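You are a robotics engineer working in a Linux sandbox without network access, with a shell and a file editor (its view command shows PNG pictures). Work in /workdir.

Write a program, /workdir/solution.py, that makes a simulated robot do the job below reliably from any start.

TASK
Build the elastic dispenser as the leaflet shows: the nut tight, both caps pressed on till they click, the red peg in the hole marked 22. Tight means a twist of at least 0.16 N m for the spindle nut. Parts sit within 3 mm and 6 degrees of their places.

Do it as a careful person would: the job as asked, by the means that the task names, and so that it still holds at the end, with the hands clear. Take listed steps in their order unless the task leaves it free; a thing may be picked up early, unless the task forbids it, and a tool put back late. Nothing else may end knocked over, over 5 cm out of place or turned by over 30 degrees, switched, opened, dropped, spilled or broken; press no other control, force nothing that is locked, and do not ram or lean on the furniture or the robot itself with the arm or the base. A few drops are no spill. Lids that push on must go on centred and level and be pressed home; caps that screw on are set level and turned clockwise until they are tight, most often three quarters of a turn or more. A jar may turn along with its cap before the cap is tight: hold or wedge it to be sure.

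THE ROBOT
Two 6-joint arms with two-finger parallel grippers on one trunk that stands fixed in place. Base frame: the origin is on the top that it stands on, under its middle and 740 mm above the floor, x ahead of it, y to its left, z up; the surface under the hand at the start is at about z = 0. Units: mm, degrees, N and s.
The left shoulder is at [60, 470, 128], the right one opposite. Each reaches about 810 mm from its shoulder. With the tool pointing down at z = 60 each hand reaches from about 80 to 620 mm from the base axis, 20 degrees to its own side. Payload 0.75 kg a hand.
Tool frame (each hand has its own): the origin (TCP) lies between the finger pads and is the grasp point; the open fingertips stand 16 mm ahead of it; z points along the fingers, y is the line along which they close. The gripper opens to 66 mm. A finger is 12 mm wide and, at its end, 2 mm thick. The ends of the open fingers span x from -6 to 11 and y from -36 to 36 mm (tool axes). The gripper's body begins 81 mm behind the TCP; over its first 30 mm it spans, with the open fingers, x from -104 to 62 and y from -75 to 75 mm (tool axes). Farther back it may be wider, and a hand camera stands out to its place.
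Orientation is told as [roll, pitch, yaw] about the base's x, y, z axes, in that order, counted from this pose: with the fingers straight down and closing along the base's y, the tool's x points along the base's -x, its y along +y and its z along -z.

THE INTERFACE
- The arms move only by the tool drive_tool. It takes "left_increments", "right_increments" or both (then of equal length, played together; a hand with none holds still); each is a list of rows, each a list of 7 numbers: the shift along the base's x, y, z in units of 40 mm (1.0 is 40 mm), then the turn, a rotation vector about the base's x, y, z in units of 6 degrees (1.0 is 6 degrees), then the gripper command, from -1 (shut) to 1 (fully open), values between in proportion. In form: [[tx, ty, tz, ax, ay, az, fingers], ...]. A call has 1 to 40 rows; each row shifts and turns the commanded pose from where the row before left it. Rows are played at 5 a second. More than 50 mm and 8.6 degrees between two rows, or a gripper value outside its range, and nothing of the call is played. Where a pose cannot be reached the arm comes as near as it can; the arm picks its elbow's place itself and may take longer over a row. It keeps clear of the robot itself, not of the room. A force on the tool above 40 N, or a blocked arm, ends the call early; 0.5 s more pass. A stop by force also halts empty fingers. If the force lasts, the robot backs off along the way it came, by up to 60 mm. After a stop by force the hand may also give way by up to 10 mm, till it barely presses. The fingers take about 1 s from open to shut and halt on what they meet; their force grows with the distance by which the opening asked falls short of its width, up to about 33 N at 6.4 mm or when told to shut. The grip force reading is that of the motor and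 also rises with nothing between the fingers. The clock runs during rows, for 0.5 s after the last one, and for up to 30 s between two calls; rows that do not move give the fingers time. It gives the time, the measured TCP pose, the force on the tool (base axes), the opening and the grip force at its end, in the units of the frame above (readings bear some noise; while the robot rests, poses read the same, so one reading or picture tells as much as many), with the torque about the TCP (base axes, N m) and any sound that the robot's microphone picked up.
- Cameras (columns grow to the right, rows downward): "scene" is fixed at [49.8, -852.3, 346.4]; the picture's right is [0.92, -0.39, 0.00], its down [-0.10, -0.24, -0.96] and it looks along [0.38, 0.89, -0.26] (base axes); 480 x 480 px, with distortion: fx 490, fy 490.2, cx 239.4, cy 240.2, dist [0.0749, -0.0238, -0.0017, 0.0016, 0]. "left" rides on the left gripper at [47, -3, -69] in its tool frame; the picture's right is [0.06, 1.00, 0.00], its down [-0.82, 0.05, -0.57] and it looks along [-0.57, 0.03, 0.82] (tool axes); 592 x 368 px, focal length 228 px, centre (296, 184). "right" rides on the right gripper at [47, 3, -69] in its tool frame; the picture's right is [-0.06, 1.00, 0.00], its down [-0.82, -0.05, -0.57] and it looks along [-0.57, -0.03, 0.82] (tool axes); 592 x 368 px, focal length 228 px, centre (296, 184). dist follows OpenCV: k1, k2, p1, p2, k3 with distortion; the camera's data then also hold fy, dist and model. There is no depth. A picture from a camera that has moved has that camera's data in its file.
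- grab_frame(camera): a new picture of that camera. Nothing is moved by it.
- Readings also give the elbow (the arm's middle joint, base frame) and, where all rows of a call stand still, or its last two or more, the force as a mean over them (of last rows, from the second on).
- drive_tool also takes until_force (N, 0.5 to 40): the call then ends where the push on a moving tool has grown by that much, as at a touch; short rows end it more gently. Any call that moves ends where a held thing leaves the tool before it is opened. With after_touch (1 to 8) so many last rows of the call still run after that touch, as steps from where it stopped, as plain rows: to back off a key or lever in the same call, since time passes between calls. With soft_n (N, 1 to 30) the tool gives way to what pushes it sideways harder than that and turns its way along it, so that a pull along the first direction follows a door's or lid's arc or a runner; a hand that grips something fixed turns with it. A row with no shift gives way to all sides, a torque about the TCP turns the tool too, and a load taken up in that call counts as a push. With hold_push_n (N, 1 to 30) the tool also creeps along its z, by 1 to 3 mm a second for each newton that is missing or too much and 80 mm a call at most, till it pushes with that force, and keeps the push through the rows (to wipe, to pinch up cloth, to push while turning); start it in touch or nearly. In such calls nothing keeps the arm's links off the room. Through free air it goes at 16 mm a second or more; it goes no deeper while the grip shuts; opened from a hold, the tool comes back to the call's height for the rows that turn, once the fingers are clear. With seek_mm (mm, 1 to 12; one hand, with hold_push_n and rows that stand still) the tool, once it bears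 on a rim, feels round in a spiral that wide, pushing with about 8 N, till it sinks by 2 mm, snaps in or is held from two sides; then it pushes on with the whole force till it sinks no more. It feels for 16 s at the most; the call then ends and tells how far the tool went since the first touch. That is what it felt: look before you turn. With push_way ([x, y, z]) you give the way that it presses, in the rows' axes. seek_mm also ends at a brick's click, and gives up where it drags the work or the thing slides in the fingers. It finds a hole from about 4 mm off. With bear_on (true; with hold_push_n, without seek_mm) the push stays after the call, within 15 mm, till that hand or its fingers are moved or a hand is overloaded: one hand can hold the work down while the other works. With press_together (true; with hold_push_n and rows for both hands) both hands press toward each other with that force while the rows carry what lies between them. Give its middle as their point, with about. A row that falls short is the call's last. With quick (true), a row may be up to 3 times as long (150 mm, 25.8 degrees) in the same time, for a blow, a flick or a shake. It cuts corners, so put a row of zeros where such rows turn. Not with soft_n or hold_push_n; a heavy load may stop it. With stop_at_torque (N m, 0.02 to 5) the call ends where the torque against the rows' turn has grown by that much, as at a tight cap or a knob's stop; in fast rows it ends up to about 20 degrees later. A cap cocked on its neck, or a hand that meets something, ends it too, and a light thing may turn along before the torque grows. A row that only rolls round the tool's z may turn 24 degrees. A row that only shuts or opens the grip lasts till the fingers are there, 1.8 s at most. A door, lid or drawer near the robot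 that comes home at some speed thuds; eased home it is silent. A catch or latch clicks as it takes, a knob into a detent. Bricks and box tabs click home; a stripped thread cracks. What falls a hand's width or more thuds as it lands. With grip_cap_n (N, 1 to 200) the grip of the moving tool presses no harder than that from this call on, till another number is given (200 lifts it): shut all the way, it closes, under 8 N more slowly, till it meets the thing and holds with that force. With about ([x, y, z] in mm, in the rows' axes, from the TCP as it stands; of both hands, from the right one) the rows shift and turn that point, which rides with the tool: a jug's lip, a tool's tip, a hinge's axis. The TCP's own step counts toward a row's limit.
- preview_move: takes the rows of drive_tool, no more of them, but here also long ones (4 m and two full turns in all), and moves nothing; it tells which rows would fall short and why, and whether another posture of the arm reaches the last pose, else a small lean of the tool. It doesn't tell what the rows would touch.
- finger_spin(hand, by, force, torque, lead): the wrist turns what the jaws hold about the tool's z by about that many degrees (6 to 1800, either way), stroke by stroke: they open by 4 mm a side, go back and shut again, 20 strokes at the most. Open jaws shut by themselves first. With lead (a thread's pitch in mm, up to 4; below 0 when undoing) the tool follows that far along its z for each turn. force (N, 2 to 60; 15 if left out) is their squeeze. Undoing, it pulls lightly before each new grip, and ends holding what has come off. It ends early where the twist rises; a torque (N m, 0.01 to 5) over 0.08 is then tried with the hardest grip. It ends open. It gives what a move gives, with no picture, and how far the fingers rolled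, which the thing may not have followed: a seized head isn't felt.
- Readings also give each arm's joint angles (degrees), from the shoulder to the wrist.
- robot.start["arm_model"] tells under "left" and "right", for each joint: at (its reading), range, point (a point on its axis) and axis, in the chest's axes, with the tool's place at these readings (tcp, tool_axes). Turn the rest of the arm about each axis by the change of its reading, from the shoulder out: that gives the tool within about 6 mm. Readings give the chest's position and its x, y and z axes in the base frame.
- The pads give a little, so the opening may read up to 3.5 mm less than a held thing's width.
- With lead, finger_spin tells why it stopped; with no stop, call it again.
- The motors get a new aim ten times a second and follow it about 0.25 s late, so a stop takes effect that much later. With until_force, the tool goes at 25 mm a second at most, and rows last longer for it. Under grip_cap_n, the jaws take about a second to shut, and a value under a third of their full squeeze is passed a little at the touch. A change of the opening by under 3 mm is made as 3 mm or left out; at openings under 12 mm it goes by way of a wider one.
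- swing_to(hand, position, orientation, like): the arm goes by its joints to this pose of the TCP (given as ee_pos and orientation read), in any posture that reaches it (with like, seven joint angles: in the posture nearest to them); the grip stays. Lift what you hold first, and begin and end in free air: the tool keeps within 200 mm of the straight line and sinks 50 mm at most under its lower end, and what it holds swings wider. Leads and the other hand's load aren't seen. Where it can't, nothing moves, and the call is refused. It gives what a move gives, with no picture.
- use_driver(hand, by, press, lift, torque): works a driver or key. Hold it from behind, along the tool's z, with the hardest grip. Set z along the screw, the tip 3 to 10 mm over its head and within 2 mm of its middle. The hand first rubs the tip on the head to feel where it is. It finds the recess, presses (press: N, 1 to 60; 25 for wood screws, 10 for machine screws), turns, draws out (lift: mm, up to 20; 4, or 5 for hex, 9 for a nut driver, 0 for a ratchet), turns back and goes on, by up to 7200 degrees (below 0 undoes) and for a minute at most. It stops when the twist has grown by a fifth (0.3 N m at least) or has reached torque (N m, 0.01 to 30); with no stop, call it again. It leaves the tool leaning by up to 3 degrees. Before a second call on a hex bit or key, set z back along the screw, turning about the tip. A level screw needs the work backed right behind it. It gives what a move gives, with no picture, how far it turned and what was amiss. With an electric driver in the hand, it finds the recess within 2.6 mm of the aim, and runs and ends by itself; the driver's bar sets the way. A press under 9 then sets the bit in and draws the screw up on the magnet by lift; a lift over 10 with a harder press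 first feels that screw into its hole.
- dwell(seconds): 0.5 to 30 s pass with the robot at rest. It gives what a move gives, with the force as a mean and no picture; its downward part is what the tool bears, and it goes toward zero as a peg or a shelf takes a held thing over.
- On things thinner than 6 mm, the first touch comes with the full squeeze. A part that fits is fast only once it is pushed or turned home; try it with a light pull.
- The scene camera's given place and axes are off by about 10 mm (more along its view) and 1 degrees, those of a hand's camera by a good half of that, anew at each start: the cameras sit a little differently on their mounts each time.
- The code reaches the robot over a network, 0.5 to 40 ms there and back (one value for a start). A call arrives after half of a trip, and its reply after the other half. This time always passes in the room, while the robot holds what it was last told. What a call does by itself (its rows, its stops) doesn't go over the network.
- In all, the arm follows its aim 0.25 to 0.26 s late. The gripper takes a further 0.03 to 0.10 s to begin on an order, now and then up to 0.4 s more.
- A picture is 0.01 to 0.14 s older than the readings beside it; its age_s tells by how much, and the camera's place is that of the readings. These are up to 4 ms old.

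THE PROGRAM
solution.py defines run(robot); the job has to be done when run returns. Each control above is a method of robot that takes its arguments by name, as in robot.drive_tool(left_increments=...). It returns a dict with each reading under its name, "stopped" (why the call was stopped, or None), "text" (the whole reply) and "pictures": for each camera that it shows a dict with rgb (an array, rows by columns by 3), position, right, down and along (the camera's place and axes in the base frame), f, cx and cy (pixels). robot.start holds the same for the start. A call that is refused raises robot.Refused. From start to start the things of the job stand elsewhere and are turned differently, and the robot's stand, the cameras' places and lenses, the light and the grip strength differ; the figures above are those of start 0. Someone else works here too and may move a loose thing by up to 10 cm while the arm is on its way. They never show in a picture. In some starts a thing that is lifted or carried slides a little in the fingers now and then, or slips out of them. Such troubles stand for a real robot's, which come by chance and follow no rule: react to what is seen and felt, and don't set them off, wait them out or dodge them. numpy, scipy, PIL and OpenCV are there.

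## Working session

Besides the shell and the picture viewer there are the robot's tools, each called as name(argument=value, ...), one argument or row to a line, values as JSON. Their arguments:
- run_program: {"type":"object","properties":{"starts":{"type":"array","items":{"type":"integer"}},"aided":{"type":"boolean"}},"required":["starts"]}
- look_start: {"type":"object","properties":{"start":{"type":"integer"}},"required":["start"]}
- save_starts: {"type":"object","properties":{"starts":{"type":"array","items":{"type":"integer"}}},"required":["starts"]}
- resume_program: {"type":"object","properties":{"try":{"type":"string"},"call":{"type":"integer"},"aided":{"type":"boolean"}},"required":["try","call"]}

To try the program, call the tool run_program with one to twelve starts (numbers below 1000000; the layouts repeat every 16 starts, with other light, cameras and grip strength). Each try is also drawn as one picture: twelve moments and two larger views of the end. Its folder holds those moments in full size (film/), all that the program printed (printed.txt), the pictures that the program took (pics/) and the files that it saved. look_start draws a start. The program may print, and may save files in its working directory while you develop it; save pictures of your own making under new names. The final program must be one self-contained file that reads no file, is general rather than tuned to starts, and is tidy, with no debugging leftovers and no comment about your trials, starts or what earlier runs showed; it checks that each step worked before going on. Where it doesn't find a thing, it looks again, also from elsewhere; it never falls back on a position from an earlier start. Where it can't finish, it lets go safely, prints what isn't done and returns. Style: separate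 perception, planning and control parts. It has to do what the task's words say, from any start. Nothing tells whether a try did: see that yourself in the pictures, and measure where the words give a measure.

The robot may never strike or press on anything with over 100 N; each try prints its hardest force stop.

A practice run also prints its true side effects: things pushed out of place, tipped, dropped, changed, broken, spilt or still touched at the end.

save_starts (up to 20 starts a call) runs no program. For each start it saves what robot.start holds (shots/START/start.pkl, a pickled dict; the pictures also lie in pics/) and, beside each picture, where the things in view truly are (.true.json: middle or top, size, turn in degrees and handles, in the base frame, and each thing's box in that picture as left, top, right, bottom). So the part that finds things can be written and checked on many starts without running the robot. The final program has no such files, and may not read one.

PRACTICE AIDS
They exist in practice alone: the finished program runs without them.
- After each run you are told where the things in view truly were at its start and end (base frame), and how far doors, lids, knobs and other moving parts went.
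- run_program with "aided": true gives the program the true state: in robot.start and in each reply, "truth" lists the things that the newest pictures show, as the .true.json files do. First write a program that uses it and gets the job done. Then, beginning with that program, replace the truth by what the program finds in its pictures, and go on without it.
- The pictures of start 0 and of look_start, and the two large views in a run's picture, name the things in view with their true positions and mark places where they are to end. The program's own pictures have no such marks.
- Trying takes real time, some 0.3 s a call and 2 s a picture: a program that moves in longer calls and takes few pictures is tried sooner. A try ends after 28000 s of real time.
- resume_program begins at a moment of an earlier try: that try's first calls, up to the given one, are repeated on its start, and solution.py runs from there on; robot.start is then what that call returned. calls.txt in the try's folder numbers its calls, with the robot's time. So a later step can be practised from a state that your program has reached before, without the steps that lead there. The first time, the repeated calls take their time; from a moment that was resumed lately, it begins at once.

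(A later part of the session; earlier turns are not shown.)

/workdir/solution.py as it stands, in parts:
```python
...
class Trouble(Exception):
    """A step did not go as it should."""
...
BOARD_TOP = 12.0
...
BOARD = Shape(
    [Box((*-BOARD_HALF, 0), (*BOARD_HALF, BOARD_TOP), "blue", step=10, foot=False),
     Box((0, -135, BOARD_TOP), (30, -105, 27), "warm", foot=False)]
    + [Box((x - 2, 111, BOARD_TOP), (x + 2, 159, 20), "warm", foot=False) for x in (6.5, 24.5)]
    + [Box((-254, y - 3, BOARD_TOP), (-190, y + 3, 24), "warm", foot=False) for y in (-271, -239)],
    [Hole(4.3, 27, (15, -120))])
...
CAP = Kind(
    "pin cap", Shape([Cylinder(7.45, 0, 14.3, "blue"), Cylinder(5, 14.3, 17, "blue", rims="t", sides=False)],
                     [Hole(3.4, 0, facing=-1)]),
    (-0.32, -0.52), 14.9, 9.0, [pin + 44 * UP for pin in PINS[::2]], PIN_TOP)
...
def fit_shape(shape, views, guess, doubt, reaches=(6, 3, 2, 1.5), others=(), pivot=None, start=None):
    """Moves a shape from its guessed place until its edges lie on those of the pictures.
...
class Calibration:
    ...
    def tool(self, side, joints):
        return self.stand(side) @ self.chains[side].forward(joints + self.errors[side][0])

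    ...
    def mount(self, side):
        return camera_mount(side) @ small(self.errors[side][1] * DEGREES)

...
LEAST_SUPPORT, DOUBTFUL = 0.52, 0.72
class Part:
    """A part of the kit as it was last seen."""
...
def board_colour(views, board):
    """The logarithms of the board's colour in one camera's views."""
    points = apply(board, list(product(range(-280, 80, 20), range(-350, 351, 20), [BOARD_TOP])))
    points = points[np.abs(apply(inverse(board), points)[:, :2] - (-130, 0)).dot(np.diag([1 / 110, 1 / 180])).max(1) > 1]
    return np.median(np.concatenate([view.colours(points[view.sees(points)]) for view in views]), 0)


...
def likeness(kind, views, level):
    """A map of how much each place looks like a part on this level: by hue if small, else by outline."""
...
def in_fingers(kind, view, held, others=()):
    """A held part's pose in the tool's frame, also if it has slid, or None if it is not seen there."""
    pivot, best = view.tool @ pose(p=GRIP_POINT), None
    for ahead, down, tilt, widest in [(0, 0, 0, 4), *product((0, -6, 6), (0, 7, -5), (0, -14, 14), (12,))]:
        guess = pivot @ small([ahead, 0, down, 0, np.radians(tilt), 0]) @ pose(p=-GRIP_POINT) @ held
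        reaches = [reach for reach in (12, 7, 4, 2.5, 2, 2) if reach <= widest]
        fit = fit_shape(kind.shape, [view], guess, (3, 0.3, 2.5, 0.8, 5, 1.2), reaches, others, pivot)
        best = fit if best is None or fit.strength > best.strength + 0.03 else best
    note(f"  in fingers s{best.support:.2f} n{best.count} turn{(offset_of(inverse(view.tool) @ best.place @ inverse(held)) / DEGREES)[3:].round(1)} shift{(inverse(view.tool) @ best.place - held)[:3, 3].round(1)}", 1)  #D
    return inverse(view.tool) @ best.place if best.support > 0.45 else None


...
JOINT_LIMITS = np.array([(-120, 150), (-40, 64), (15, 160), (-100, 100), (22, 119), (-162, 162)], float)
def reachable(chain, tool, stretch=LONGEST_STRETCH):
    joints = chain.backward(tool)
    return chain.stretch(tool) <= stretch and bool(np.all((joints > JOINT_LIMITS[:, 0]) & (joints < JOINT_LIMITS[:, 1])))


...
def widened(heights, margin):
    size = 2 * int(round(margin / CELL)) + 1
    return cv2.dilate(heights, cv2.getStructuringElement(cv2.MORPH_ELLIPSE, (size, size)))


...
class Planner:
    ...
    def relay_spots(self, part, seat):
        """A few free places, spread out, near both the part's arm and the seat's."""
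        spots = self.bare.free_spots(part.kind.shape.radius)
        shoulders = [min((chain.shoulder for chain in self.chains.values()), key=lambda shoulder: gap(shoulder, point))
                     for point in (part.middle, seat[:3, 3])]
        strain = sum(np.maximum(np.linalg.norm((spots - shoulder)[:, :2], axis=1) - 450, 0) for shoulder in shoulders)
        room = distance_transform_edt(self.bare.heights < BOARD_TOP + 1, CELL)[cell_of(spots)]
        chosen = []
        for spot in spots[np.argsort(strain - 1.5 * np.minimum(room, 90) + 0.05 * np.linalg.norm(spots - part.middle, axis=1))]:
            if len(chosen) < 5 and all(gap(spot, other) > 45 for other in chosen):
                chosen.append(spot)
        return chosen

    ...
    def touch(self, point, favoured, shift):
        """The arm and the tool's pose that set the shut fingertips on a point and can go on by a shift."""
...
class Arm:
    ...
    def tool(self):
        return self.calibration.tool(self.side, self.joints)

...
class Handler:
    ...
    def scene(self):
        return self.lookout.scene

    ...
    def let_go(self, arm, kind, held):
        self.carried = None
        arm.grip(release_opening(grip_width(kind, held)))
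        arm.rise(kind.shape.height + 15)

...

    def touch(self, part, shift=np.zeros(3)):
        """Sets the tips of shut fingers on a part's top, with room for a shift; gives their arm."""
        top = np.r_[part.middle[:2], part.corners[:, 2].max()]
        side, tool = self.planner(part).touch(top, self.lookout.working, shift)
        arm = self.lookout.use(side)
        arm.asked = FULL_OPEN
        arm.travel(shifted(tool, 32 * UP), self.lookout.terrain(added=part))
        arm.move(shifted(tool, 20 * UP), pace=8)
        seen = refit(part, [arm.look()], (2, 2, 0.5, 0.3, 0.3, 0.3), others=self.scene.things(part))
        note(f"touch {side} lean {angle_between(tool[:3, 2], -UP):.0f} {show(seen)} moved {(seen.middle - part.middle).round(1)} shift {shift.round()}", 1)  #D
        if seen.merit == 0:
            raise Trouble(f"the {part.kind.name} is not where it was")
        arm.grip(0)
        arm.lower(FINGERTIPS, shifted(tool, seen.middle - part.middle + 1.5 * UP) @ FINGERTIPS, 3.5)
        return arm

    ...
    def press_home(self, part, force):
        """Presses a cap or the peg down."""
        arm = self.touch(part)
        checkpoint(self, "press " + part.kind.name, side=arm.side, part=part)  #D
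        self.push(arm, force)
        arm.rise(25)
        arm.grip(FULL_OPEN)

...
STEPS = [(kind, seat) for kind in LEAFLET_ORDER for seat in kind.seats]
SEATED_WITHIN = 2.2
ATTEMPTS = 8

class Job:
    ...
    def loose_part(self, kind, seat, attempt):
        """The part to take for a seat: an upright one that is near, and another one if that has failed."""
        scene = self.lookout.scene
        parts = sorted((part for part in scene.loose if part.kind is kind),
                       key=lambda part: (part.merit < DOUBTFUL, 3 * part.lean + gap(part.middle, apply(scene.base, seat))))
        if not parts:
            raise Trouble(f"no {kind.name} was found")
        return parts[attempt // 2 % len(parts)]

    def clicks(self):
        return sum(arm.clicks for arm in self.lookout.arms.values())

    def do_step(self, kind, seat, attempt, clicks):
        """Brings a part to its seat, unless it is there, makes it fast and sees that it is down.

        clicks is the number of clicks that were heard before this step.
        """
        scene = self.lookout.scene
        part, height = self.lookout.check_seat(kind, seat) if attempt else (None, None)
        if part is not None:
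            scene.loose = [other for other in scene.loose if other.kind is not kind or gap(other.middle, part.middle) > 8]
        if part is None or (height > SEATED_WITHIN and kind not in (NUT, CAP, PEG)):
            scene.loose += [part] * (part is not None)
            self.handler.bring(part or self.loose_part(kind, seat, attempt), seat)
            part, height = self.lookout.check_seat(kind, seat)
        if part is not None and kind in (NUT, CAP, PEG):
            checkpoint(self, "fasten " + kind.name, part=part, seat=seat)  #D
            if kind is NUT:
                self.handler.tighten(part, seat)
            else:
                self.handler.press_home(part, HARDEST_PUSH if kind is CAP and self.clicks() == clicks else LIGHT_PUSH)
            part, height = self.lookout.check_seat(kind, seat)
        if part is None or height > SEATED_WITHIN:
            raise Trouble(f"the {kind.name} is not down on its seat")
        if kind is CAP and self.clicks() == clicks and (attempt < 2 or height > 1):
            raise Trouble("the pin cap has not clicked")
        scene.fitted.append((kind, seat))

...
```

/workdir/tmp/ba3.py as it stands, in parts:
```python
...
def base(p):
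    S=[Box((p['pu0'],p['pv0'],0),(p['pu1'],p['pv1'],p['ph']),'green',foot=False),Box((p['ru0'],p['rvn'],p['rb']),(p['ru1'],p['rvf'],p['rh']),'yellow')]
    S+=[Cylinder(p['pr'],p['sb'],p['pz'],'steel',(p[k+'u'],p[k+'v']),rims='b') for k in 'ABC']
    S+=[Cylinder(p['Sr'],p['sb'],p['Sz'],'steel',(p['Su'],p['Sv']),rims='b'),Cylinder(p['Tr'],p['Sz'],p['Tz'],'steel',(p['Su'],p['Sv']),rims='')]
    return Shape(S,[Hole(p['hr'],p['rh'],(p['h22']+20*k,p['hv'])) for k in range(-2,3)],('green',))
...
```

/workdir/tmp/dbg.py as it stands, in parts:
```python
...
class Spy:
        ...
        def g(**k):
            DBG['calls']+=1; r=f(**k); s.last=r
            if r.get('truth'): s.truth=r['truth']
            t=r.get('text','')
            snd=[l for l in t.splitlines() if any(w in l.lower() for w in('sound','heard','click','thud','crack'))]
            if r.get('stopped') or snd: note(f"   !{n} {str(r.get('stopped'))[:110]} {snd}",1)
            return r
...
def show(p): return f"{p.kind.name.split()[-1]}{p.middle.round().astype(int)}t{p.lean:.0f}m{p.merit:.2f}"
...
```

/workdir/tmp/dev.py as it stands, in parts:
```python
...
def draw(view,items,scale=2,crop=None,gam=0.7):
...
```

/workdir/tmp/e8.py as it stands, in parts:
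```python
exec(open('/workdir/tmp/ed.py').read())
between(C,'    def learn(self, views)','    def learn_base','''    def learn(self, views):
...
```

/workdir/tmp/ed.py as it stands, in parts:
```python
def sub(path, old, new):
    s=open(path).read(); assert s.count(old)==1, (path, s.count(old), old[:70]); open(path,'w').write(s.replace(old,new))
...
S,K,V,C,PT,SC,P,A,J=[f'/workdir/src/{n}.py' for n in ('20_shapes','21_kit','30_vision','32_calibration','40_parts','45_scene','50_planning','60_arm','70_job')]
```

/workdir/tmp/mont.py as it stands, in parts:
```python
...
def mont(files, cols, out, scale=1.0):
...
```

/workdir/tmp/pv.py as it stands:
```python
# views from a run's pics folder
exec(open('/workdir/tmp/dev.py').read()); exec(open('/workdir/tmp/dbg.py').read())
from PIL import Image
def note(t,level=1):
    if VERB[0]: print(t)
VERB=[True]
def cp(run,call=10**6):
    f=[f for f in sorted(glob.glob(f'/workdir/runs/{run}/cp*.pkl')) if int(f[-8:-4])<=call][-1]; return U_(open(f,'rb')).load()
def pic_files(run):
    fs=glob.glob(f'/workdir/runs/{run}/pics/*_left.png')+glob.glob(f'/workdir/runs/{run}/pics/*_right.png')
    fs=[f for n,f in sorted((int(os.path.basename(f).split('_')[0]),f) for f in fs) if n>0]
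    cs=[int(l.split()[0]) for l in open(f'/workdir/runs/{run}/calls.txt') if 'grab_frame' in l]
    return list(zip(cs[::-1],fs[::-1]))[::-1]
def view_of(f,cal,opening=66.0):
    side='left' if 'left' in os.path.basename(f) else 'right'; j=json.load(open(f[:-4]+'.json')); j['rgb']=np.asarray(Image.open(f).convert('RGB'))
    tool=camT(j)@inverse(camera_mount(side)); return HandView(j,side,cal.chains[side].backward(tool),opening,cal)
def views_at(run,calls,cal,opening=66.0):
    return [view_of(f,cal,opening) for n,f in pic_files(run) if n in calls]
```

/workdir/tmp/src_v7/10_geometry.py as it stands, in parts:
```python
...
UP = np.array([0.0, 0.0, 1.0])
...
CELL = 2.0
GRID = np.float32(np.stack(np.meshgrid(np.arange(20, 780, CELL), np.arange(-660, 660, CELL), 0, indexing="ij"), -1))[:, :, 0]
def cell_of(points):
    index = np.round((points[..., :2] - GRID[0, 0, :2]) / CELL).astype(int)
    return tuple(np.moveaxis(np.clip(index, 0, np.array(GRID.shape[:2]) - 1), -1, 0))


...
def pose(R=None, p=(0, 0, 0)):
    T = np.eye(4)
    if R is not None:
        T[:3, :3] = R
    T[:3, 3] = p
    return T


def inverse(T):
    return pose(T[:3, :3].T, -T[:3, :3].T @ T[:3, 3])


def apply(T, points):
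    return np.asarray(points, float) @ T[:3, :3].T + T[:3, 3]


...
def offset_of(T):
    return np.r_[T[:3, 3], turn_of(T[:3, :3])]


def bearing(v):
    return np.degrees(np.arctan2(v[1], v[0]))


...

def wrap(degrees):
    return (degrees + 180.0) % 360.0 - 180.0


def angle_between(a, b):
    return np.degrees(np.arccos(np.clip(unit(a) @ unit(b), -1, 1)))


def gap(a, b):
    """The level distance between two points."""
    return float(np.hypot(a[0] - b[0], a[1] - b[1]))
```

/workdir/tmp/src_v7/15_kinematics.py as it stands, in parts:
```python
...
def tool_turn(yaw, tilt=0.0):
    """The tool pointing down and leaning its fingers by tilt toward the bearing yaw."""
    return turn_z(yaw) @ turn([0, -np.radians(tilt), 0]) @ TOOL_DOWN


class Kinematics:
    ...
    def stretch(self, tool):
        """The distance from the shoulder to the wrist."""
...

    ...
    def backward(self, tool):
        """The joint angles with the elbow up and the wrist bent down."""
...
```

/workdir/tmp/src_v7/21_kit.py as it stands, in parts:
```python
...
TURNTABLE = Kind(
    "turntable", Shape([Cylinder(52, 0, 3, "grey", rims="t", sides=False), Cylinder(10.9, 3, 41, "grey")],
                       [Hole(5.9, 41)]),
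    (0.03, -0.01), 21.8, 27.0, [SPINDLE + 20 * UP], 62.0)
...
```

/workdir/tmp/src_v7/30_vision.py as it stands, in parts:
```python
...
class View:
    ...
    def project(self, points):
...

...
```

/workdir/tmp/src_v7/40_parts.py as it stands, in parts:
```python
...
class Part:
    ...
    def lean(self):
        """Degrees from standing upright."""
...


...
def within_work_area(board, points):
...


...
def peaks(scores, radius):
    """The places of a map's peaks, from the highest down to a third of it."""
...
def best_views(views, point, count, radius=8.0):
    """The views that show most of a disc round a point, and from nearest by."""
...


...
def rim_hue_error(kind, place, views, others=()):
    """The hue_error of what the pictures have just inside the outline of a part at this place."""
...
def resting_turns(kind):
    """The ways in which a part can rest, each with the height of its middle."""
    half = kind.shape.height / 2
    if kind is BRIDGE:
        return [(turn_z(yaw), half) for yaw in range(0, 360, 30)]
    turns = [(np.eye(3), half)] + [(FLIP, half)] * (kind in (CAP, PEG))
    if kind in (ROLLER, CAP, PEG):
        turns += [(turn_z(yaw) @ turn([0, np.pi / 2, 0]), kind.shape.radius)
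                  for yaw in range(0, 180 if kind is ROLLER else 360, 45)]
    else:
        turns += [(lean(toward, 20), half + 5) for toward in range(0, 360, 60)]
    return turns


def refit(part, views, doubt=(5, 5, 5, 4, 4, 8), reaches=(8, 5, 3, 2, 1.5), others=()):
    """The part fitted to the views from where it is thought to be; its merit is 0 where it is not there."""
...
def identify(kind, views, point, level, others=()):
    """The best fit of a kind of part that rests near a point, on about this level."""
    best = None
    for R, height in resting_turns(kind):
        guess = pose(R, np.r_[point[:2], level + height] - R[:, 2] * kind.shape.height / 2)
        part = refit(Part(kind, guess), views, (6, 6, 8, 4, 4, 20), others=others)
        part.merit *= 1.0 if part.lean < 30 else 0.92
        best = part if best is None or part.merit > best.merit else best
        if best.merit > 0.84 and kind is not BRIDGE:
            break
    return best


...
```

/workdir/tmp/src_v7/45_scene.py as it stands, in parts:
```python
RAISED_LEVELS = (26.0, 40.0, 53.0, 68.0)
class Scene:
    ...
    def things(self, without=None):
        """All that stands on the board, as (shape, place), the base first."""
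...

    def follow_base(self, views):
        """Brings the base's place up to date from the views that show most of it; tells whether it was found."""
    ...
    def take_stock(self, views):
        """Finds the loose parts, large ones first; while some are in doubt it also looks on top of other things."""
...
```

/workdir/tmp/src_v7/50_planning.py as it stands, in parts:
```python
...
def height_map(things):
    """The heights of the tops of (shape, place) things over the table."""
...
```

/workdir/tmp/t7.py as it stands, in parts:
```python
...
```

```bash
cd /workdir && export OMP_NUM_THREADS=1 OPENBLAS_NUM_THREADS=1 && cat build.py tmp/ed.py tmp/r0.py && python - <<'E'
exec(open('/workdir/tmp/ed.py').read())
sub(SC,"""        best = fit if best is None or fit.strength > best.strength + 0.03 else best
""","""        if best is None or (fit.strength > best.strength + 0.03 and fit.count >= best.count):
            best = fit
""")
sub(J,"""        if part is None or height > SEATED_WITHIN:
            raise Trouble(f"the {kind.name} is not down on its seat")
        if kind is CAP and self.clicks() == clicks and (attempt < 2 or height > 1):
""","""        clicked = kind is CAP and self.clicks() > clicks
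        if part is None or height > (CLICKED_WITHIN if clicked else SEATED_WITHIN):
            raise Trouble(f"the {kind.name} is not down on its seat")
        if kind is CAP and not clicked and (attempt < 2 or height > 1):
""")
sub(J,"SEATED_WITHIN = 2.2\n","SEATED_WITHIN, CLICKED_WITHIN = 2.2, 4.5\n")
sub(J,"def touch(self, part, shift=np.zeros(3)):","def touch(self, part, shift):")
sub(J,"arm = self.touch(part)\n","arm = self.touch(part, np.zeros(3))\n")
E
python build.py --final && awk 'length>120{print FILENAME":"FNR": "length": "$0}' solution.py; wc -l solution.py
```

```text
import glob,sys,re
final='--final' in sys.argv
parts=[open(f).read().rstrip('\n') for f in sorted(glob.glob('/workdir/src/*.py'))]
text='\n\n\n'.join(parts)+'\n'
if final: text=''.join(l for l in text.splitlines(True) if not l.rstrip().endswith('#D'))
for extra in sys.argv[1:]:
    if not extra.startswith('--'): text+='\n\n'+open(extra).read()
compile(text,'solution.py','exec')
open('/workdir/solution.py','w').write(text)
def sub(path, old, new):
    s=open(path).read(); assert s.count(old)==1, (path, s.count(old), old[:70]); open(path,'w').write(s.replace(old,new))
def between(path, a, b, new):
    s=open(path).read(); i=s.index(a); j=s.index(b,i) if b else len(s); open(path,'w').write(s[:i]+new+s[j:])
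S,K,V,C,PT,SC,P,A,J=[f'/workdir/src/{n}.py' for n in ('20_shapes','21_kit','30_vision','32_calibration','40_parts','45_scene','50_planning','60_arm','70_job')]
def run(robot):
    DBG['robot']=robot=Spy(robot); DBG['job']=job=Job(robot)
    try:
        left=job.assemble(); job.withdraw(); note(f"END left {len(left)}",0); checkpoint(job,'end')
    except SystemExit: pass
    except Exception: note(traceback.format_exc(),0)
solution.py:25: 125: GRID = np.float32(np.stack(np.meshgrid(np.arange(20, 780, CELL), np.arange(-660, 660, CELL), 0, indexing="ij"), -1))[:, :, 0]
solution.py:161: 123:         roll, pitch, spin = np.arctan2(M[1, 0], -M[2, 0]), np.arccos(np.clip(M[0, 0], -1, 1)), np.arctan2(M[0, 1], M[0, 2])
solution.py:723: 123:             fit = fit_shape(outline, [median], np.eye(4), (5, 5, 8, 0.7, 0.7, 0.7), (20, 12, 8, 5, 3, 2, 1.5), start=start)
solution.py:750: 121:         return base, [scale @ offset_of(inverse(self.mount(side) @ seen)) for side, seen, scale in self.finger_sightings]
solution.py:811: 122:     guesses = [pose(p=(base[0, 3] + ahead, base[1, 3] + aside, 0)) for ahead in (115, 135, 155) for aside in (-15, 0, 15)]
solution.py:812: 122:     fits = [fit_shape(BOARD, views, guess, (15, 15, 0.01, 0.01, 0.01, 2), reaches=(16, 10, 6, 3, 2)) for guess in guesses]
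solution.py:820: 121:     points = points[np.abs(apply(inverse(board), points)[:, :2] - (-130, 0)).dot(np.diag([1 / 110, 1 / 180])).max(1) > 1]
solution.py:852: 121:         return cv2.GaussianBlur(tint, (0, 0), 0.5 * kind.shape.radius / CELL) - cv2.GaussianBlur(tint, (0, 0), 16 / CELL)
solution.py:955: 122:     levels, scores = list(places), np.array([likeness(kind, views, level) * allowed for level, allowed in places.items()])
solution.py:1004: 122:         fits = [fit for fit in fits if fit.support > 0.7 and fit.count > 100] or list(filter(None, map(find_base, views)))
solution.py:1076: 121:     return chain.stretch(tool) <= stretch and bool(np.all((joints > JOINT_LIMITS[:, 0]) & (joints < JOINT_LIMITS[:, 1])))
solution.py:1153: 122:         free = (widened(self.heights * (self.inset > 0), radius + 8) < BOARD_TOP + 1) & (self.inset > min(radius, 14) + 8)
solution.py:1302: 128:         for spot in spots[np.argsort(strain - 1.5 * np.minimum(room, 90) + 0.05 * np.linalg.norm(spots - part.middle, axis=1))]:
solution.py:1357: 144:             cost = chain.stretch(tool) if reachable(chain, pose(tool_turn(bearing(tool[:3, 3] - chain.shoulder)), tool[:3, 3]), 600) else np.inf
solution.py:1853: 123:             if seen is not None and Part(kind, view.tool @ seen).lean < 9 and (view.tool @ seen - aim)[2, 3] < engaged + 3:
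solution.py:1998: 123:                        key=lambda part: (part.merit < DOUBTFUL, 3 * part.lean + gap(part.middle, apply(scene.base, seat))))
solution.py:2014: 122:             scene.loose = [other for other in scene.loose if other.kind is not kind or gap(other.middle, part.middle) > 8]
2066 solution.py
```

```bash
cd /workdir && export OMP_NUM_THREADS=1 OPENBLAS_NUM_THREADS=1 && python - <<'E'
exec(open('/workdir/tmp/ed.py').read())
G='/workdir/src/10_geometry.py'; KI='/workdir/src/15_kinematics.py'
sub(G,"""GRID = np.float32(np.stack(np.meshgrid(np.arange(20, 780, CELL), np.arange(-660, 660, CELL), 0, indexing="ij"), -1))[:, :, 0]
""","""GRID = np.float32([[(x, y, 0) for y in np.arange(-660, 660, CELL)] for x in np.arange(20, 780, CELL)])
""")
sub(KI,"""        roll, pitch, spin = np.arctan2(M[1, 0], -M[2, 0]), np.arccos(np.clip(M[0, 0], -1, 1)), np.arctan2(M[0, 1], M[0, 2])
""","""        roll, spin = np.arctan2(M[1, 0], -M[2, 0]), np.arctan2(M[0, 1], M[0, 2])
        pitch = np.arccos(np.clip(M[0, 0], -1, 1))
""")
sub(C,"""            fit = fit_shape(outline, [median], np.eye(4), (5, 5, 8, 0.7, 0.7, 0.7), (20, 12, 8, 5, 3, 2, 1.5), start=start)
""","""            fit = fit_shape(outline, [median], np.eye(4), (5, 5, 8, 0.7, 0.7, 0.7), (20, 12, 8, 5, 3, 2, 1.5),
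                            start=start)
""")
sub(C,"""        return base, [scale @ offset_of(inverse(self.mount(side) @ seen)) for side, seen, scale in self.finger_sightings]
""","""        fingers = [scale @ offset_of(inverse(self.mount(side) @ seen)) for side, seen, scale in self.finger_sightings]
        return base, fingers
""")
sub(PT,"""    guesses = [pose(p=(base[0, 3] + ahead, base[1, 3] + aside, 0)) for ahead in (115, 135, 155) for aside in (-15, 0, 15)]
    fits = [fit_shape(BOARD, views, guess, (15, 15, 0.01, 0.01, 0.01, 2), reaches=(16, 10, 6, 3, 2)) for guess in guesses]
""","""    \"\"\"The board's place, sought round the base that stands on it, or None.\"\"\"
    guesses = [pose(p=(*(base[:2, 3] + offset), 0)) for offset in product((115, 135, 155), (-15, 0, 15))]
    fits = [fit_shape(BOARD, views, guess, (15, 15, 0.01, 0.01, 0.01, 2), (16, 10, 6, 3, 2)) for guess in guesses]
""")
sub(PT,"""    points = apply(board, list(product(range(-280, 80, 20), range(-350, 351, 20), [BOARD_TOP])))
    points = points[np.abs(apply(inverse(board), points)[:, :2] - (-130, 0)).dot(np.diag([1 / 110, 1 / 180])).max(1) > 1]
""","""    points = apply(board, [(x, y, BOARD_TOP) for x, y in product(range(-280, 80, 20), range(-350, 351, 20))
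                           if abs(x + 130) > 110 or abs(y) > 180])
""")
sub(PT,"""        return cv2.GaussianBlur(tint, (0, 0), 0.5 * kind.shape.radius / CELL) - cv2.GaussianBlur(tint, (0, 0), 16 / CELL)
""","""        patch, around = (cv2.GaussianBlur(tint, (0, 0), size / CELL) for size in (0.5 * kind.shape.radius, 16))
        return patch - around
""")
sub(PT,"""    levels, scores = list(places), np.array([likeness(kind, views, level) * allowed for level, allowed in places.items()])
    found = []
""","""    scores = np.array([likeness(kind, views, level) * allowed for level, allowed in places.items()])
    levels, found = list(places), []
""")
sub(SC,"""        fits = [fit for fit in fits if fit.support > 0.7 and fit.count > 100] or list(filter(None, map(find_base, views)))
""","""        fits = [fit for fit in fits if fit.support > 0.7 and fit.count > 100]
        fits = fits or list(filter(None, map(find_base, views)))
""")
sub(P,"""    joints = chain.backward(tool)
    return chain.stretch(tool) <= stretch and bool(np.all((joints > JOINT_LIMITS[:, 0]) & (joints < JOINT_LIMITS[:, 1])))
""","""    joints, (least, most) = chain.backward(tool), JOINT_LIMITS.T
    return chain.stretch(tool) <= stretch and bool(np.all((least < joints) & (joints < most)))
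""")
sub(P,"""        free = (widened(self.heights * (self.inset > 0), radius + 8) < BOARD_TOP + 1) & (self.inset > min(radius, 14) + 8)
        free &= (widened(self.heights * (GRID[..., 0] < 150), radius + 8) < 100)
""","""        free = self.inset > min(radius, 14) + 8
        free &= widened(self.heights * (self.inset > 0), radius + 8) < BOARD_TOP + 1
        free &= widened(self.heights * (GRID[..., 0] < 150), radius + 8) < 100
""")
sub(P,"""        chosen = []
        for spot in spots[np.argsort(strain - 1.5 * np.minimum(room, 90) + 0.05 * np.linalg.norm(spots - part.middle, axis=1))]:
""","""        costs = strain - 1.5 * np.minimum(room, 90) + 0.05 * np.linalg.norm(spots - part.middle, axis=1)
        chosen = []
        for spot in spots[np.argsort(costs)]:
""")
sub(P,"""            cost = chain.stretch(tool) if reachable(chain, pose(tool_turn(bearing(tool[:3, 3] - chain.shoulder)), tool[:3, 3]), 600) else np.inf
""","""            unturned = pose(tool_turn(bearing(tool[:3, 3] - chain.shoulder)), tool[:3, 3])
            cost = chain.stretch(tool) if reachable(chain, unturned, 600) else np.inf
""")
sub(J,"""            if seen is not None and Part(kind, view.tool @ seen).lean < 9 and (view.tool @ seen - aim)[2, 3] < engaged + 3:
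                return self.let_go(arm, kind, held)
""","""            place = None if seen is None else view.tool @ seen
            if place is not None and angle_between(place[:3, 2], UP) < 9 and (place - aim)[2, 3] < engaged + 3:
                self.let_go(arm, kind, held)
                return
""")
sub(J,"""        scene = self.lookout.scene
        parts = sorted((part for part in scene.loose if part.kind is kind),
                       key=lambda part: (part.merit < DOUBTFUL, 3 * part.lean + gap(part.middle, apply(scene.base, seat))))
""","""        scene = self.lookout.scene
        goal = apply(scene.base, seat)
        parts = sorted((part for part in scene.loose if part.kind is kind),
                       key=lambda part: (part.merit < DOUBTFUL, 3 * part.lean + gap(part.middle, goal)))
""")
sub(J,"""            scene.loose = [other for other in scene.loose if other.kind is not kind or gap(other.middle, part.middle) > 8]
""","""            scene.loose = [other for other in scene.loose
                           if other.kind is not kind or gap(other.middle, part.middle) > 8]
""")
E
python build.py --final && awk 'length>120{print FILENAME":"FNR": "length": "$0}' solution.py; python - <<'E'
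import ast,re,collections
src=open('/workdir/solution.py').read(); t=ast.parse(src)
names=collections.Counter(n.id for n in ast.walk(t) if isinstance(n,ast.Name) and isinstance(n.ctx,ast.Load))
attrs=collections.Counter(n.attr for n in ast.walk(t) if isinstance(n,ast.Attribute) and isinstance(n.ctx,ast.Load))
for n in ast.walk(t):
    if isinstance(n,(ast.FunctionDef,ast.ClassDef)) and not names[n.name] and not attrs[n.name] and not n.name.startswith('__'): print('unused def',n.name)
    if isinstance(n,ast.Name) and isinstance(n.ctx,ast.Store) and not names[n.id] and not attrs[n.id] and n.id!='_': print('unused name',n.id,n.lineno)
    if isinstance(n,ast.Attribute) and isinstance(n.ctx,ast.Store) and not attrs[n.attr]: print('unused attr',n.attr,n.lineno)
    if isinstance(n,(ast.Import,ast.ImportFrom)):
        for a in n.names:
            if not names[a.asname or a.name]: print('unused import',a.name)
    if isinstance(n,ast.FunctionDef):
        loads={m.id for m in ast.walk(n) if isinstance(m,ast.Name) and isinstance(m.ctx,ast.Load)}
        for m in ast.walk(n):
            if isinstance(m,ast.Name) and isinstance(m.ctx,ast.Store) and m.id not in loads and m.id!='_': print('unused local',n.name,m.id)
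        for a in n.args.args:
            if a.arg not in loads and a.arg!='self': print('unused arg',n.name,a.arg)
import builtins
defined={n.name for n in ast.walk(t) if isinstance(n,(ast.FunctionDef,ast.ClassDef))}|{n.id for n in ast.walk(t) if isinstance(n,ast.Name) and isinstance(n.ctx,ast.Store)}|{n.arg for n in ast.walk(t) if isinstance(n,ast.arg)}|{a.asname or a.name for n in ast.walk(t) if isinstance(n,(ast.Import,ast.ImportFrom)) for a in n.names}|{n.name for n in ast.walk(t) if isinstance(n,ast.ExceptHandler)}
print('undefined',[n for n in names if n not in defined and not hasattr(builtins,n)])
print([i+1 for i,l in enumerate(src.splitlines()) if re.search(r'#D|note\(|keep\(|checkpoint',l)])
print(len(re.findall(r'\n{4,}',src)))
exec(src); import numpy as np
G=np.float32(np.stack(np.meshgrid(np.arange(20, 780, CELL), np.arange(-660, 660, CELL), 0, indexing="ij"), -1))[:, :, 0]; print(np.array_equal(G,GRID),GRID.shape)
E
```

```text
unused def wrap
unused def run
unused arg edges eye
unused arg edges eye
undefined []
[]
0
True (380, 660, 3)
```

```bash
cd /workdir && python - <<'E'
exec(open('/workdir/tmp/ed.py').read())
sub('/workdir/src/10_geometry.py','''def wrap(degrees):
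    return (degrees + 180.0) % 360.0 - 180.0


''','')
open('/workdir/tmp/dbg.py','a').write("def wrap(d): return (d+180.0)%360.0-180.0\n")
E
cat tmp/t20.py tmp/drop.py; ls runs | tail -75 | tr '\n' ' '; grep -l "no turntable was found" runs/*/dbg.txt
```

```text
SKIP=1
exec(open('/workdir/tmp/t7.py').read())
import re
def surveys(run):
    return [int(l.split()[0]) for l in open(f'/workdir/runs/{run}/dbg.txt') if ' stock ' in l]
def check(run,which=None):
    pf=pic_files(run)
    for c in surveys(run)[which or slice(None)]:
        fs=sorted(glob.glob(f'/workdir/runs/{run}/cp*.pkl')); ok=[f for f in fs if int(f[-8:-4])<=c and U_(open(f,'rb')).load()[0].lookout.scene]
        job=U_(open(ok[-1] if ok else fs[1],'rb')).load()[0]; L=job.lookout; sc=L.scene
        if not ok: sc.fitted=[]
        vs=[view_of(f,L.calibration) for n,f in pf if c-28<n<=c][-12:] if ok else [view_of(f,L.calibration) for n,f in pf if n<=c]
        t=time.time(); sc.follow_base(vs); sc.take_stock(vs); print(run,c,f'{time.time()-t:.0f}s',' '.join(show(p) for p in sc.loose if sys.argv[1] in p.kind.name))
for r in sys.argv[2:]: check(r)
ATTEMPTS=5
DROP=dict(rng=None,plan=None,n=0,done=set())
class Dropper(Spy):
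    def drive_tool(s,**k):
        job=DBG['job']; c=job.handler.carried; key=[n for n in k if n.endswith('increments')][0]; rows=k[key]; step=len(job.lookout.scene.fitted) if job.lookout.scene else 0
        call=Spy.__getattr__(s,'drive_tool')
        if c is None or step in DROP['done']: DROP['n']=0; return call(**k)
        DROP['n']+=1
        if DROP['n']==1: DROP['plan']=DROP['rng'].choice([2,3,0],p=PROB if c[0].kind.shape.radius<15 else PROB_BIG)
        if DROP['plan']==0: DROP['done'].add(step)
        if DROP['n']!=DROP['plan']: return call(**k)
        DROP['done'].add(step); at=int(DROP['rng'].integers(0,max(len(rows)-2,1)))
        rows=[list(r) for r in rows[:at+2]]
        for r in rows[at:]: r[6]=min(1.0,2*(c[0].kind.width+14)/66-1)
        r=dict(call(**{key:rows})); r['stopped']='TEST DROP'; note(f"DROP {c[0].kind.name} call {DROP['n']} row {at}/{len(k[key])} at {np.round(r[key[:-10]+'ee_pos'])}",1)
        return r
PROB=(.75,.2,.05); PROB_BIG=(.5,.15,.35)
def run(robot):
    DROP['rng']=np.random.default_rng(int(abs(robot.start['left_ee_pos'][0]*1000+robot.start['pictures']['left']['rgb'].sum())))
    DBG['robot']=robot=Dropper(robot); DBG['job']=job=Job(robot)
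    try:
        left=job.assemble(); job.withdraw(); note(f"END left {len(left)}",0); checkpoint(job,'end')
    except Exception: note(traceback.format_exc(),0)
013_start3 014_start17 014_start19 014_start21 014_start23 014_start34 014_start36 014_start38 014_start44 015_start0 016_start0 017_start0 018_start0 019_start0 020_start0 021_start0 022_start0 022_start17 022_start34 023_start0 023_start22 024_start0 024_start22 025_start22 026_start101 026_start102 026_start103 026_start105 026_start113 026_start115 026_start124 026_start130 027_start129 027_start134 027_start137 027_start146 028_start160 028_start164 028_start168 028_start170 028_start171 028_start173 028_start174 028_start175 029_start176 029_start178 029_start183 029_start187 030_start183 031_start183 032_start183 033_start208 033_start209 033_start210 033_start211 033_start212 033_start213 033_start214 033_start215 033_start216 033_start217 033_start218 033_start219 034_start215 034_start220 034_start221 034_start222 034_start223 034_start224 034_start225 034_start226 034_start227 034_start228 034_start229 034_start231 runs/026_start101/dbg.txt
runs/029_start176/dbg.txt
```

```bash
cd /workdir && export OMP_NUM_THREADS=1 OPENBLAS_NUM_THREADS=1 && grep -n "DROP\|TROUBLE\|stock" runs/029_start176/dbg.txt | cut -c1-160 | tail -22; cat tmp/pp.py tmp/res.sh tmp/r1.py tmp/r2.py; python - <<'E'
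exec(open('/workdir/tmp/pv.py').read())
print([n for n,f in pic_files('029_start176')][-45:])
E
```

```text
3:50 stock turntable[199 261  33]t1m1.07 cover[ 465 -330   21]t1m1.01 plate[ 262 -233   27]t1m1.00 roll[493 329  28]t1m1.08 nut[ 383 -202   20]t3m1.13 washer[49
54:107 DROP turntable call 2 row 8/13 at [358. 112. 143.]
55:107 TROUBLE the left arm was stopped: TEST DROP
57:135 stock cover[ 465 -329   20]t1m1.03 plate[ 262 -232   27]t0m1.00 roll[493 329  28]t0m1.11 nut[ 383 -202   20]t2m0.93 roller[423 212  24]t0m1.10 roller[ 48
62:140 TROUBLE no turntable was found
64:168 stock turntable[ 236 -421   18]t16m0.49 cover[ 465 -330   20]t1m0.95 plate[ 262 -232   27]t1m0.97 roll[493 329  29]t0m1.08 nut[ 382 -201   21]t4m1.09 rol
70:178 TROUBLE the turntable is not where it was
72:206 stock cover[ 465 -329   21]t1m0.98 plate[ 262 -233   26]t1m1.00 roll[493 329  28]t0m1.08 nut[ 384 -202   19]t3m1.13 roller[ 481 -126   25]t1m1.11 roller[
77:210 TROUBLE no turntable was found
79:238 stock cover[ 465 -330   21]t1m1.03 plate[ 263 -232   27]t0m0.99 roll[493 329  28]t0m1.11 nut[ 383 -202   20]t3m1.04 roller[ 491 -169   23]t1m1.11 roller[
84:243 TROUBLE no turntable was found
# pp.py cols scale run:call ... : the program's pictures nearest before these calls
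exec(open('/workdir/tmp/pv.py').read())
ims=[]
for a in sys.argv[3:]:
    run,c=a.split(':'); run=sorted(glob.glob(f'/workdir/runs/*_start{run}'))[-1].split('/')[-1] if '_' not in run else run
    n,f=[(n,f) for n,f in pic_files(run) if n<=int(c)][-1]
    im=cv2.resize((255*(cv2.imread(f)/255.)**.75).astype(np.uint8),None,fx=float(sys.argv[2]),fy=float(sys.argv[2]),interpolation=cv2.INTER_CUBIC); cv2.putText(im,f'{run[-3:]}:{n}',(4,16),0,.5,(0,255,255),1); ims.append(im)
mont(ims,int(sys.argv[1]),'/workdir/tmp/m.png')
#!/bin/bash
# usage: res.sh run call stop [script]
printf "CP='/workdir/runs/$1/cp%04d.pkl'\nSTOP='$3' or None\n" $2 > /workdir/tmp/cfg.py
cd /workdir; python build.py tmp/dbg.py tmp/cfg.py ${4:-tmp/r1.py}
def run(robot):
    job,x=restore(robot,CP); DBG['stop']=STOP
    try: left=job.assemble(); job.withdraw(); note(f"END left {len(left)}",0)
    except SystemExit: pass
    except Exception: note(traceback.format_exc(),0)
def run(robot):
    job,x=restore(robot,CP); DBG['stop']=STOP
    try: job.lookout.survey(); left=job.assemble(); job.withdraw(); note(f"END left {len(left)}",0)
    except SystemExit: pass
    except Exception: note(traceback.format_exc(),0)
[140, 145, 147, 149, 151, 153, 155, 158, 160, 162, 164, 166, 168, 171, 173, 176, 178, 183, 185, 187, 189, 191, 193, 196, 198, 200, 202, 204, 206, 208, 210, 215, 217, 219, 221, 223, 225, 228, 230, 232, 234, 236, 238, 241, 243]
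```

```bash
cd /workdir && export OMP_NUM_THREADS=1 OPENBLAS_NUM_THREADS=1 && python tmp/pp.py 3 0.8 029_start176:145 029_start176:153 029_start176:155 029_start176:158 029_start176:168 029_start176:173
```

```text
(no output)
```

View /workdir/tmp/m.png

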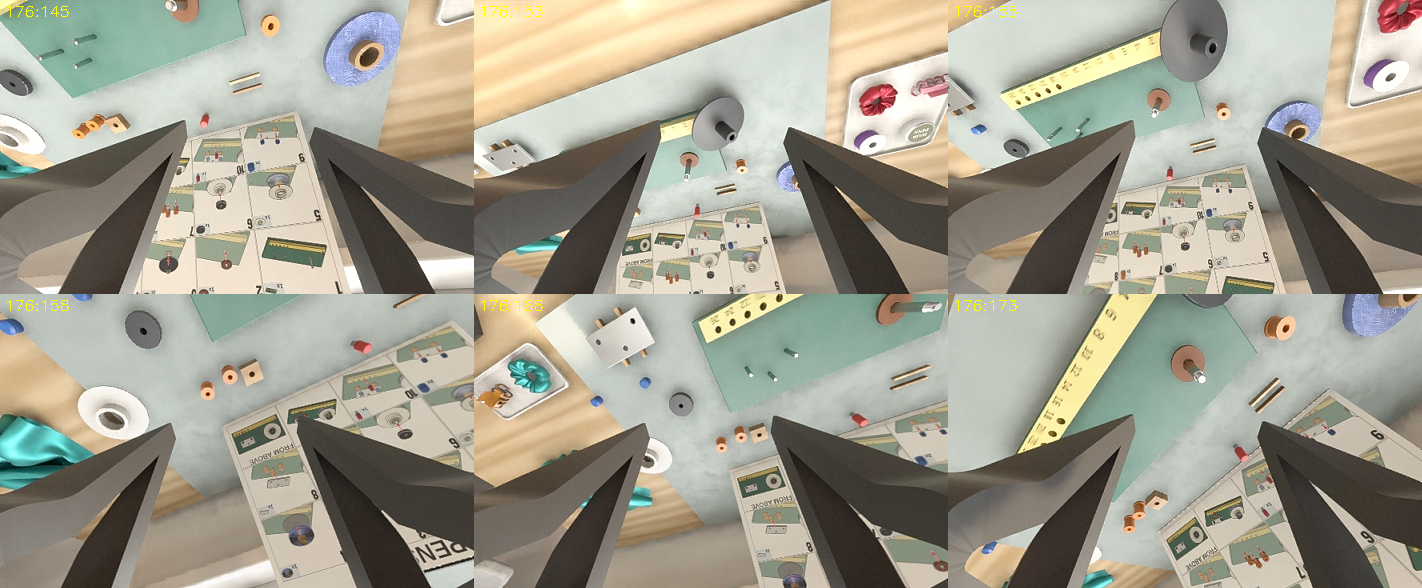

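```bash
cd /workdir && export OMP_NUM_THREADS=1 OPENBLAS_NUM_THREADS=1 && cat > tmp/t30.py <<'E'
exec(open('/workdir/tmp/pv.py').read()); VERB[0]=False
run='029_start176'; job=cp(run,107)[0]; L=job.lookout; sc=L.scene; pf=pic_files(run)
for c in (135,168,206):
    vs=[view_of(f,L.calibration) for n,f in pf if c-28<n<=c][-12:]
    sc.follow_base(vs); t=time.time(); sc.take_stock(vs); print(c,f'{time.time()-t:.0f}s',[show(p) for p in sc.loose if p.kind is TURNTABLE])
    if len(sys.argv)>1: continue
    sc.loose=[p for p in sc.loose if p.kind is not TURNTABLE]
    kind=TURNTABLE; floor=height_map(sc.things()); area=within_work_area(sc.board,GRID)
    places={level: area*widened(np.float32(np.abs(floor-level)<8),kind.shape.radius) for level in RAISED_LEVELS}
    scores=np.array([likeness(kind,vs,l)*a for l,a in places.items()])
    for p in islice(peaks(scores.max(0),8+.4*52),6): print('  ',p,scores[(slice(None),*cell_of(p))])
    if c==168:
        best=[]
        for x,y,tw,ln in product((225,245,265),(110,130,150),range(0,360,60),(20,35)):
            R=lean(tw,ln); g=pose(R,np.r_[x,y,36]); near=best_views(vs,g[:3,3],2,52)
            p=refit(Part(kind,g),near,(10,10,10,8,8,20),(16,12,8,5,3,2,1.5)); best.append((p.merit,show(p),p.place[:3,3].round(),p.place[:3,2].round(2),x,y,tw,ln))
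        best.sort(key=lambda b:-b[0]); print(best[:2], sum(b[0]>.8 for b in best),len(best))
E
python tmp/t30.py
```

```text
135 44s []
   [488. 334.   0.] [0.36 0.2  0.16 0.  ]
   [ 458. -330.    0.] [0.33 0.   0.   0.  ]
   [302. 192.   0.] [0.26 0.19 0.12 0.  ]
   [ 234. -236.    0.] [0.23 0.   0.   0.  ]
   [228. 116.   0.] [0.22 0.   0.   0.  ]
   [230.  -2.   0.] [0.21 0.   0.   0.  ]
168 44s ['turntable[307 195  26]t9m0.41']
   [484. 328.   0.] [0.37 0.3  0.17 0.  ]
   [ 458. -330.    0.] [0.34 0.   0.   0.  ]
   [304. 188.   0.] [0.26 0.16 0.07 0.  ]
   [230. 118.   0.] [0.21 0.19 0.   0.  ]
   [230.  58.   0.] [0.2 0.2 0.  0. ]
   [ 232. -238.    0.] [0.2 0.  0.  0. ]
[(np.float64(-0.0), 'turntable[230 123  53]t6m-0.00', array([231., 122.,  32.]), array([-0.05,  0.09,  1.  ]), 225, 110, 0, 20), (np.float64(-0.0), 'turntable[205 131  51]t44m-0.00', array([219., 130.,  36.]), array([-0.7 ,  0.03,  0.72]), 225, 110, 0, 35)] 0 108
206 49s []
   [484. 326.   0.] [0.37 0.26 0.14 0.  ]
   [ 458. -328.    0.] [0.32 0.   0.   0.  ]
   [300. 184.   0.] [0.15 0.26 0.11 0.  ]
   [ 232. -236.    0.] [0.22 0.   0.   0.  ]
   [228. 112.   0.] [0.22 0.   0.   0.  ]
   [230.  82.   0.] [0.21 0.2  0.   0.  ]
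```

```bash
cd /workdir && export OMP_NUM_THREADS=1 OPENBLAS_NUM_THREADS=1 && cat > tmp/t31.py <<'E'
exec(open('/workdir/tmp/pv.py').read()); VERB[0]=False
run='029_start176'; job=cp(run,107)[0]; L=job.lookout; sc=L.scene; pf=pic_files(run); kind=TURNTABLE
sc.loose=[p for p in sc.loose if p.kind is not TURNTABLE]; ims=[]
for c,pt in ((135,(302,192,0)),(168,(304,188,0)),(206,(300,184,0))):
    vs=[view_of(f,L.calibration) for n,f in pf if c-28<n<=c][-12:]
    pt=np.array(pt,float); near=best_views(vs,pt+46*UP,2,52)
    for reaches,doubt in (((8,5,3,2,1.5),(6,6,8,4,4,20)),((16,12,8,5,3,2,1.5),(10,10,10,10,10,20))):
      for others in (sc.things(),sc.things()[1:]):
        best=[]; t=time.time()
        for tw,ln in product(range(0,360,60),(20,35)):
            R=lean(tw,ln); g=pose(R,np.r_[pt[:2],26+25]-R[:,2]*20.5)
            f=fit_shape(kind.shape,near,g,doubt,reaches,others,pivot=pose(p=apply(g,20.5*UP))); p=Part(kind,f.place,f.support)
            best.append((f.support,show(p),f.count,round(float(rim_hue_error(kind,f.place,near,others)),2),tw,ln,p))
        best.sort(key=lambda b:-b[0]); print(c,reaches[0],len(others),f'{time.time()-t:.1f}s',[b[1:-1] for b in best[:3]])
    for v in near:
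        q=v.project(best[0][-1].middle); ims.append(draw(v,[(kind.shape,best[0][-1].place)],2,(q[0]-80,q[1]-80,160,160)))
mont(ims,6,'/workdir/tmp/m.png')
E
python tmp/t31.py
```

```text
135 8 12 2.4s [('turntable[307 201  49]t21m0.49', np.int64(249), 0.13, 240, 20), ('turntable[308 201  47]t22m0.47', np.int64(239), 0.16, 240, 35), ('turntable[307 198  48]t19m0.38', np.int64(194), 0.14, 180, 20)]
135 8 11 2.5s [('turntable[307 201  49]t21m0.49', np.int64(249), 0.13, 240, 20), ('turntable[308 201  47]t22m0.47', np.int64(239), 0.17, 240, 35), ('turntable[307 198  48]t18m0.37', np.int64(188), 0.15, 180, 20)]
135 16 12 3.5s [('turntable[310 204  55]t29m0.91', np.int64(459), 0.19, 300, 35), ('turntable[310 204  55]t29m0.91', np.int64(454), 0.2, 240, 20), ('turntable[310 204  55]t29m0.90', np.int64(454), 0.2, 180, 35)]
135 16 11 3.6s [('turntable[310 204  55]t29m0.91', np.int64(459), 0.19, 300, 35), ('turntable[310 204  55]t29m0.91', np.int64(454), 0.2, 240, 20), ('turntable[310 204  55]t29m0.90', np.int64(450), 0.19, 240, 35)]
168 8 12 2.6s [('turntable[307 196  33]t14m0.44', np.int64(209), 0.09, 300, 20), ('turntable[305 197  52]t18m0.40', np.int64(199), 0.1, 240, 20), ('turntable[304 194  36]t16m0.37', np.int64(175), 0.02, 0, 20)]
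168 8 11 2.1s [('turntable[308 196  33]t14m0.42', np.int64(211), 0.04, 300, 20), ('turntable[305 197  52]t18m0.40', np.int64(199), 0.1, 240, 20), ('turntable[303 194  40]t16m0.37', np.int64(187), 0.07, 0, 20)]
168 16 12 3.0s [('turntable[310 204  56]t29m0.94', np.int64(459), 0.17, 180, 35), ('turntable[310 204  56]t29m0.94', np.int64(461), 0.14, 120, 20), ('turntable[310 204  56]t29m0.94', np.int64(458), 0.15, 180, 20)]
168 16 11 2.9s [('turntable[310 204  56]t29m0.95', np.int64(462), 0.12, 120, 35), ('turntable[310 204  56]t29m0.94', np.int64(461), 0.15, 180, 20), ('turntable[310 204  56]t29m0.94', np.int64(461), 0.16, 180, 35)]
206 8 12 2.4s [('turntable[303 192  40]t19m0.32', np.int64(150), 0.11, 300, 20), ('turntable[297 178  54]t14m0.27', np.int64(126), 0.36, 60, 20), ('turntable[305 189  37]t26m0.26', np.int64(125), 0.04, 300, 35)]
206 8 11 2.5s [('turntable[303 191  41]t19m0.31', np.int64(153), 0.05, 300, 20), ('turntable[298 180  44]t21m0.25', np.int64(126), 0.54, 0, 20), ('turntable[305 189  37]t26m0.25', np.int64(127), 0.02, 300, 35)]
206 16 12 3.5s [('turntable[310 204  56]t29m0.86', np.int64(416), 0.11, 240, 35), ('turntable[307 202  56]t26m0.60', np.int64(294), 0.17, 240, 20), ('turntable[307 200  49]t21m0.52', np.int64(258), 0.17, 300, 20)]
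206 16 11 2.9s [('turntable[309 204  56]t29m0.87', np.int64(419), 0.11, 240, 35), ('turntable[307 202  56]t27m0.62', np.int64(302), 0.18, 240, 20), ('turntable[307 200  49]t21m0.50', np.int64(248), 0.15, 180, 20)]
```

```bash
cd /workdir && export OMP_NUM_THREADS=1 OPENBLAS_NUM_THREADS=1 && python - <<'E'
exec(open('/workdir/tmp/ed.py').read())
sub(PT,"""        turns += [(lean(toward, 20), half + 5) for toward in range(0, 360, 60)]
""","""        turns += [(lean(toward, 25), half + 8) for toward in range(0, 360, 45)]
""")
sub(PT,"""        part = refit(Part(kind, guess), views, (6, 6, 8, 4, 4, 20), others=others)
""","""        if 0.5 < R[2, 2] < 0.99:
            part = refit(Part(kind, guess), views, (10, 10, 10, 10, 10, 20), (16, 12, 8, 5, 3, 2, 1.5), others)
        else:
            part = refit(Part(kind, guess), views, (6, 6, 8, 4, 4, 20), others=others)
""")
sub(PT,'''    """The best fit of a kind of part that rests near a point, on about this level."""''','''    """The best fit of a kind of part that rests near a point, on about this level; a leaning one is sought widely."""''')
E
(python tmp/t30.py x > tmp/a.txt & python tmp/t20.py "" 034_start220 034_start221 034_start222 034_start223 034_start224 034_start225  > tmp/b.txt; wait); cat tmp/a.txt; python - <<'E'
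import re
for l in open('/workdir/tmp/b.txt'):
    w=l.split(); run,c=w[0],w[1]
    old=[x for x in open(f'/workdir/runs/{run}/dbg.txt') if x.startswith(c+' stock')][0]
    P=lambda s:[(m[0],[int(v) for v in m[1].split()],int(m[2]),float(m[3])) for m in re.findall(r'(\w+)\[([^\]]*)\]t(\d+)m([\d.]+)',s)]
    a,b=P(l),P(old)
    near=lambda p,Q:any(p[0]==q[0] and max(abs(u-v) for u,v in zip(p[1],q[1]))<5 and abs(p[2]-q[2])<8 for q in Q)
    print(run,c,w[2],len(a),len(b),'new',[p for p in a if not near(p,b)],'old',[p for p in b if not near(p,a)])
E
```

```text
Still running in the background as job /tmp/bash_jobs.1000/3931dd7f3a48 (pid 8862).
```

```bash
cat /tmp/bash_jobs.1000/3931dd7f3a48/stdout /tmp/bash_jobs.1000/3931dd7f3a48/stderr | cut -c1-330
```

```text
135 45s ['turntable[310 204  55]t29m1.02']
168 67s ['turntable[310 204  56]t29m1.10']
206 52s ['turntable[310 204  56]t29m1.02']
034_start220 50 80s 12 12 new [] old []
034_start220 668 25s 4 4 new [] old []
034_start221 50 68s 12 12 new [] old []
034_start221 606 28s 5 5 new [] old []
034_start222 50 67s 12 12 new [] old []
034_start223 50 100s 12 12 new [('cap', [328, -368, 20], 1, 0.92)] old [('cap', [331, -367, 12], 1, 0.8)]
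034_start224 50 93s 13 12 new [('roller', [501, -174, 1], 2, 0.66), ('roller', [491, -127, 1], 4, 0.63), ('roller', [498, 326, 34], 88, 0.52)] old [('roller', [482, -126, 22], 1, 1.1), ('roller', [491, -169, 22], 0, 1.07)]
034_start225 50 92s 13 12 new [('roller', [508, -61, -5], 3, 0.65), ('roller', [480, 270, 39], 89, 0.52)] old [('roller', [496, -67, 22], 2, 1.12)]
034_start225 176 65s 10 10 new [] old []
034_start225 216 56s 10 10 new [] old []
```

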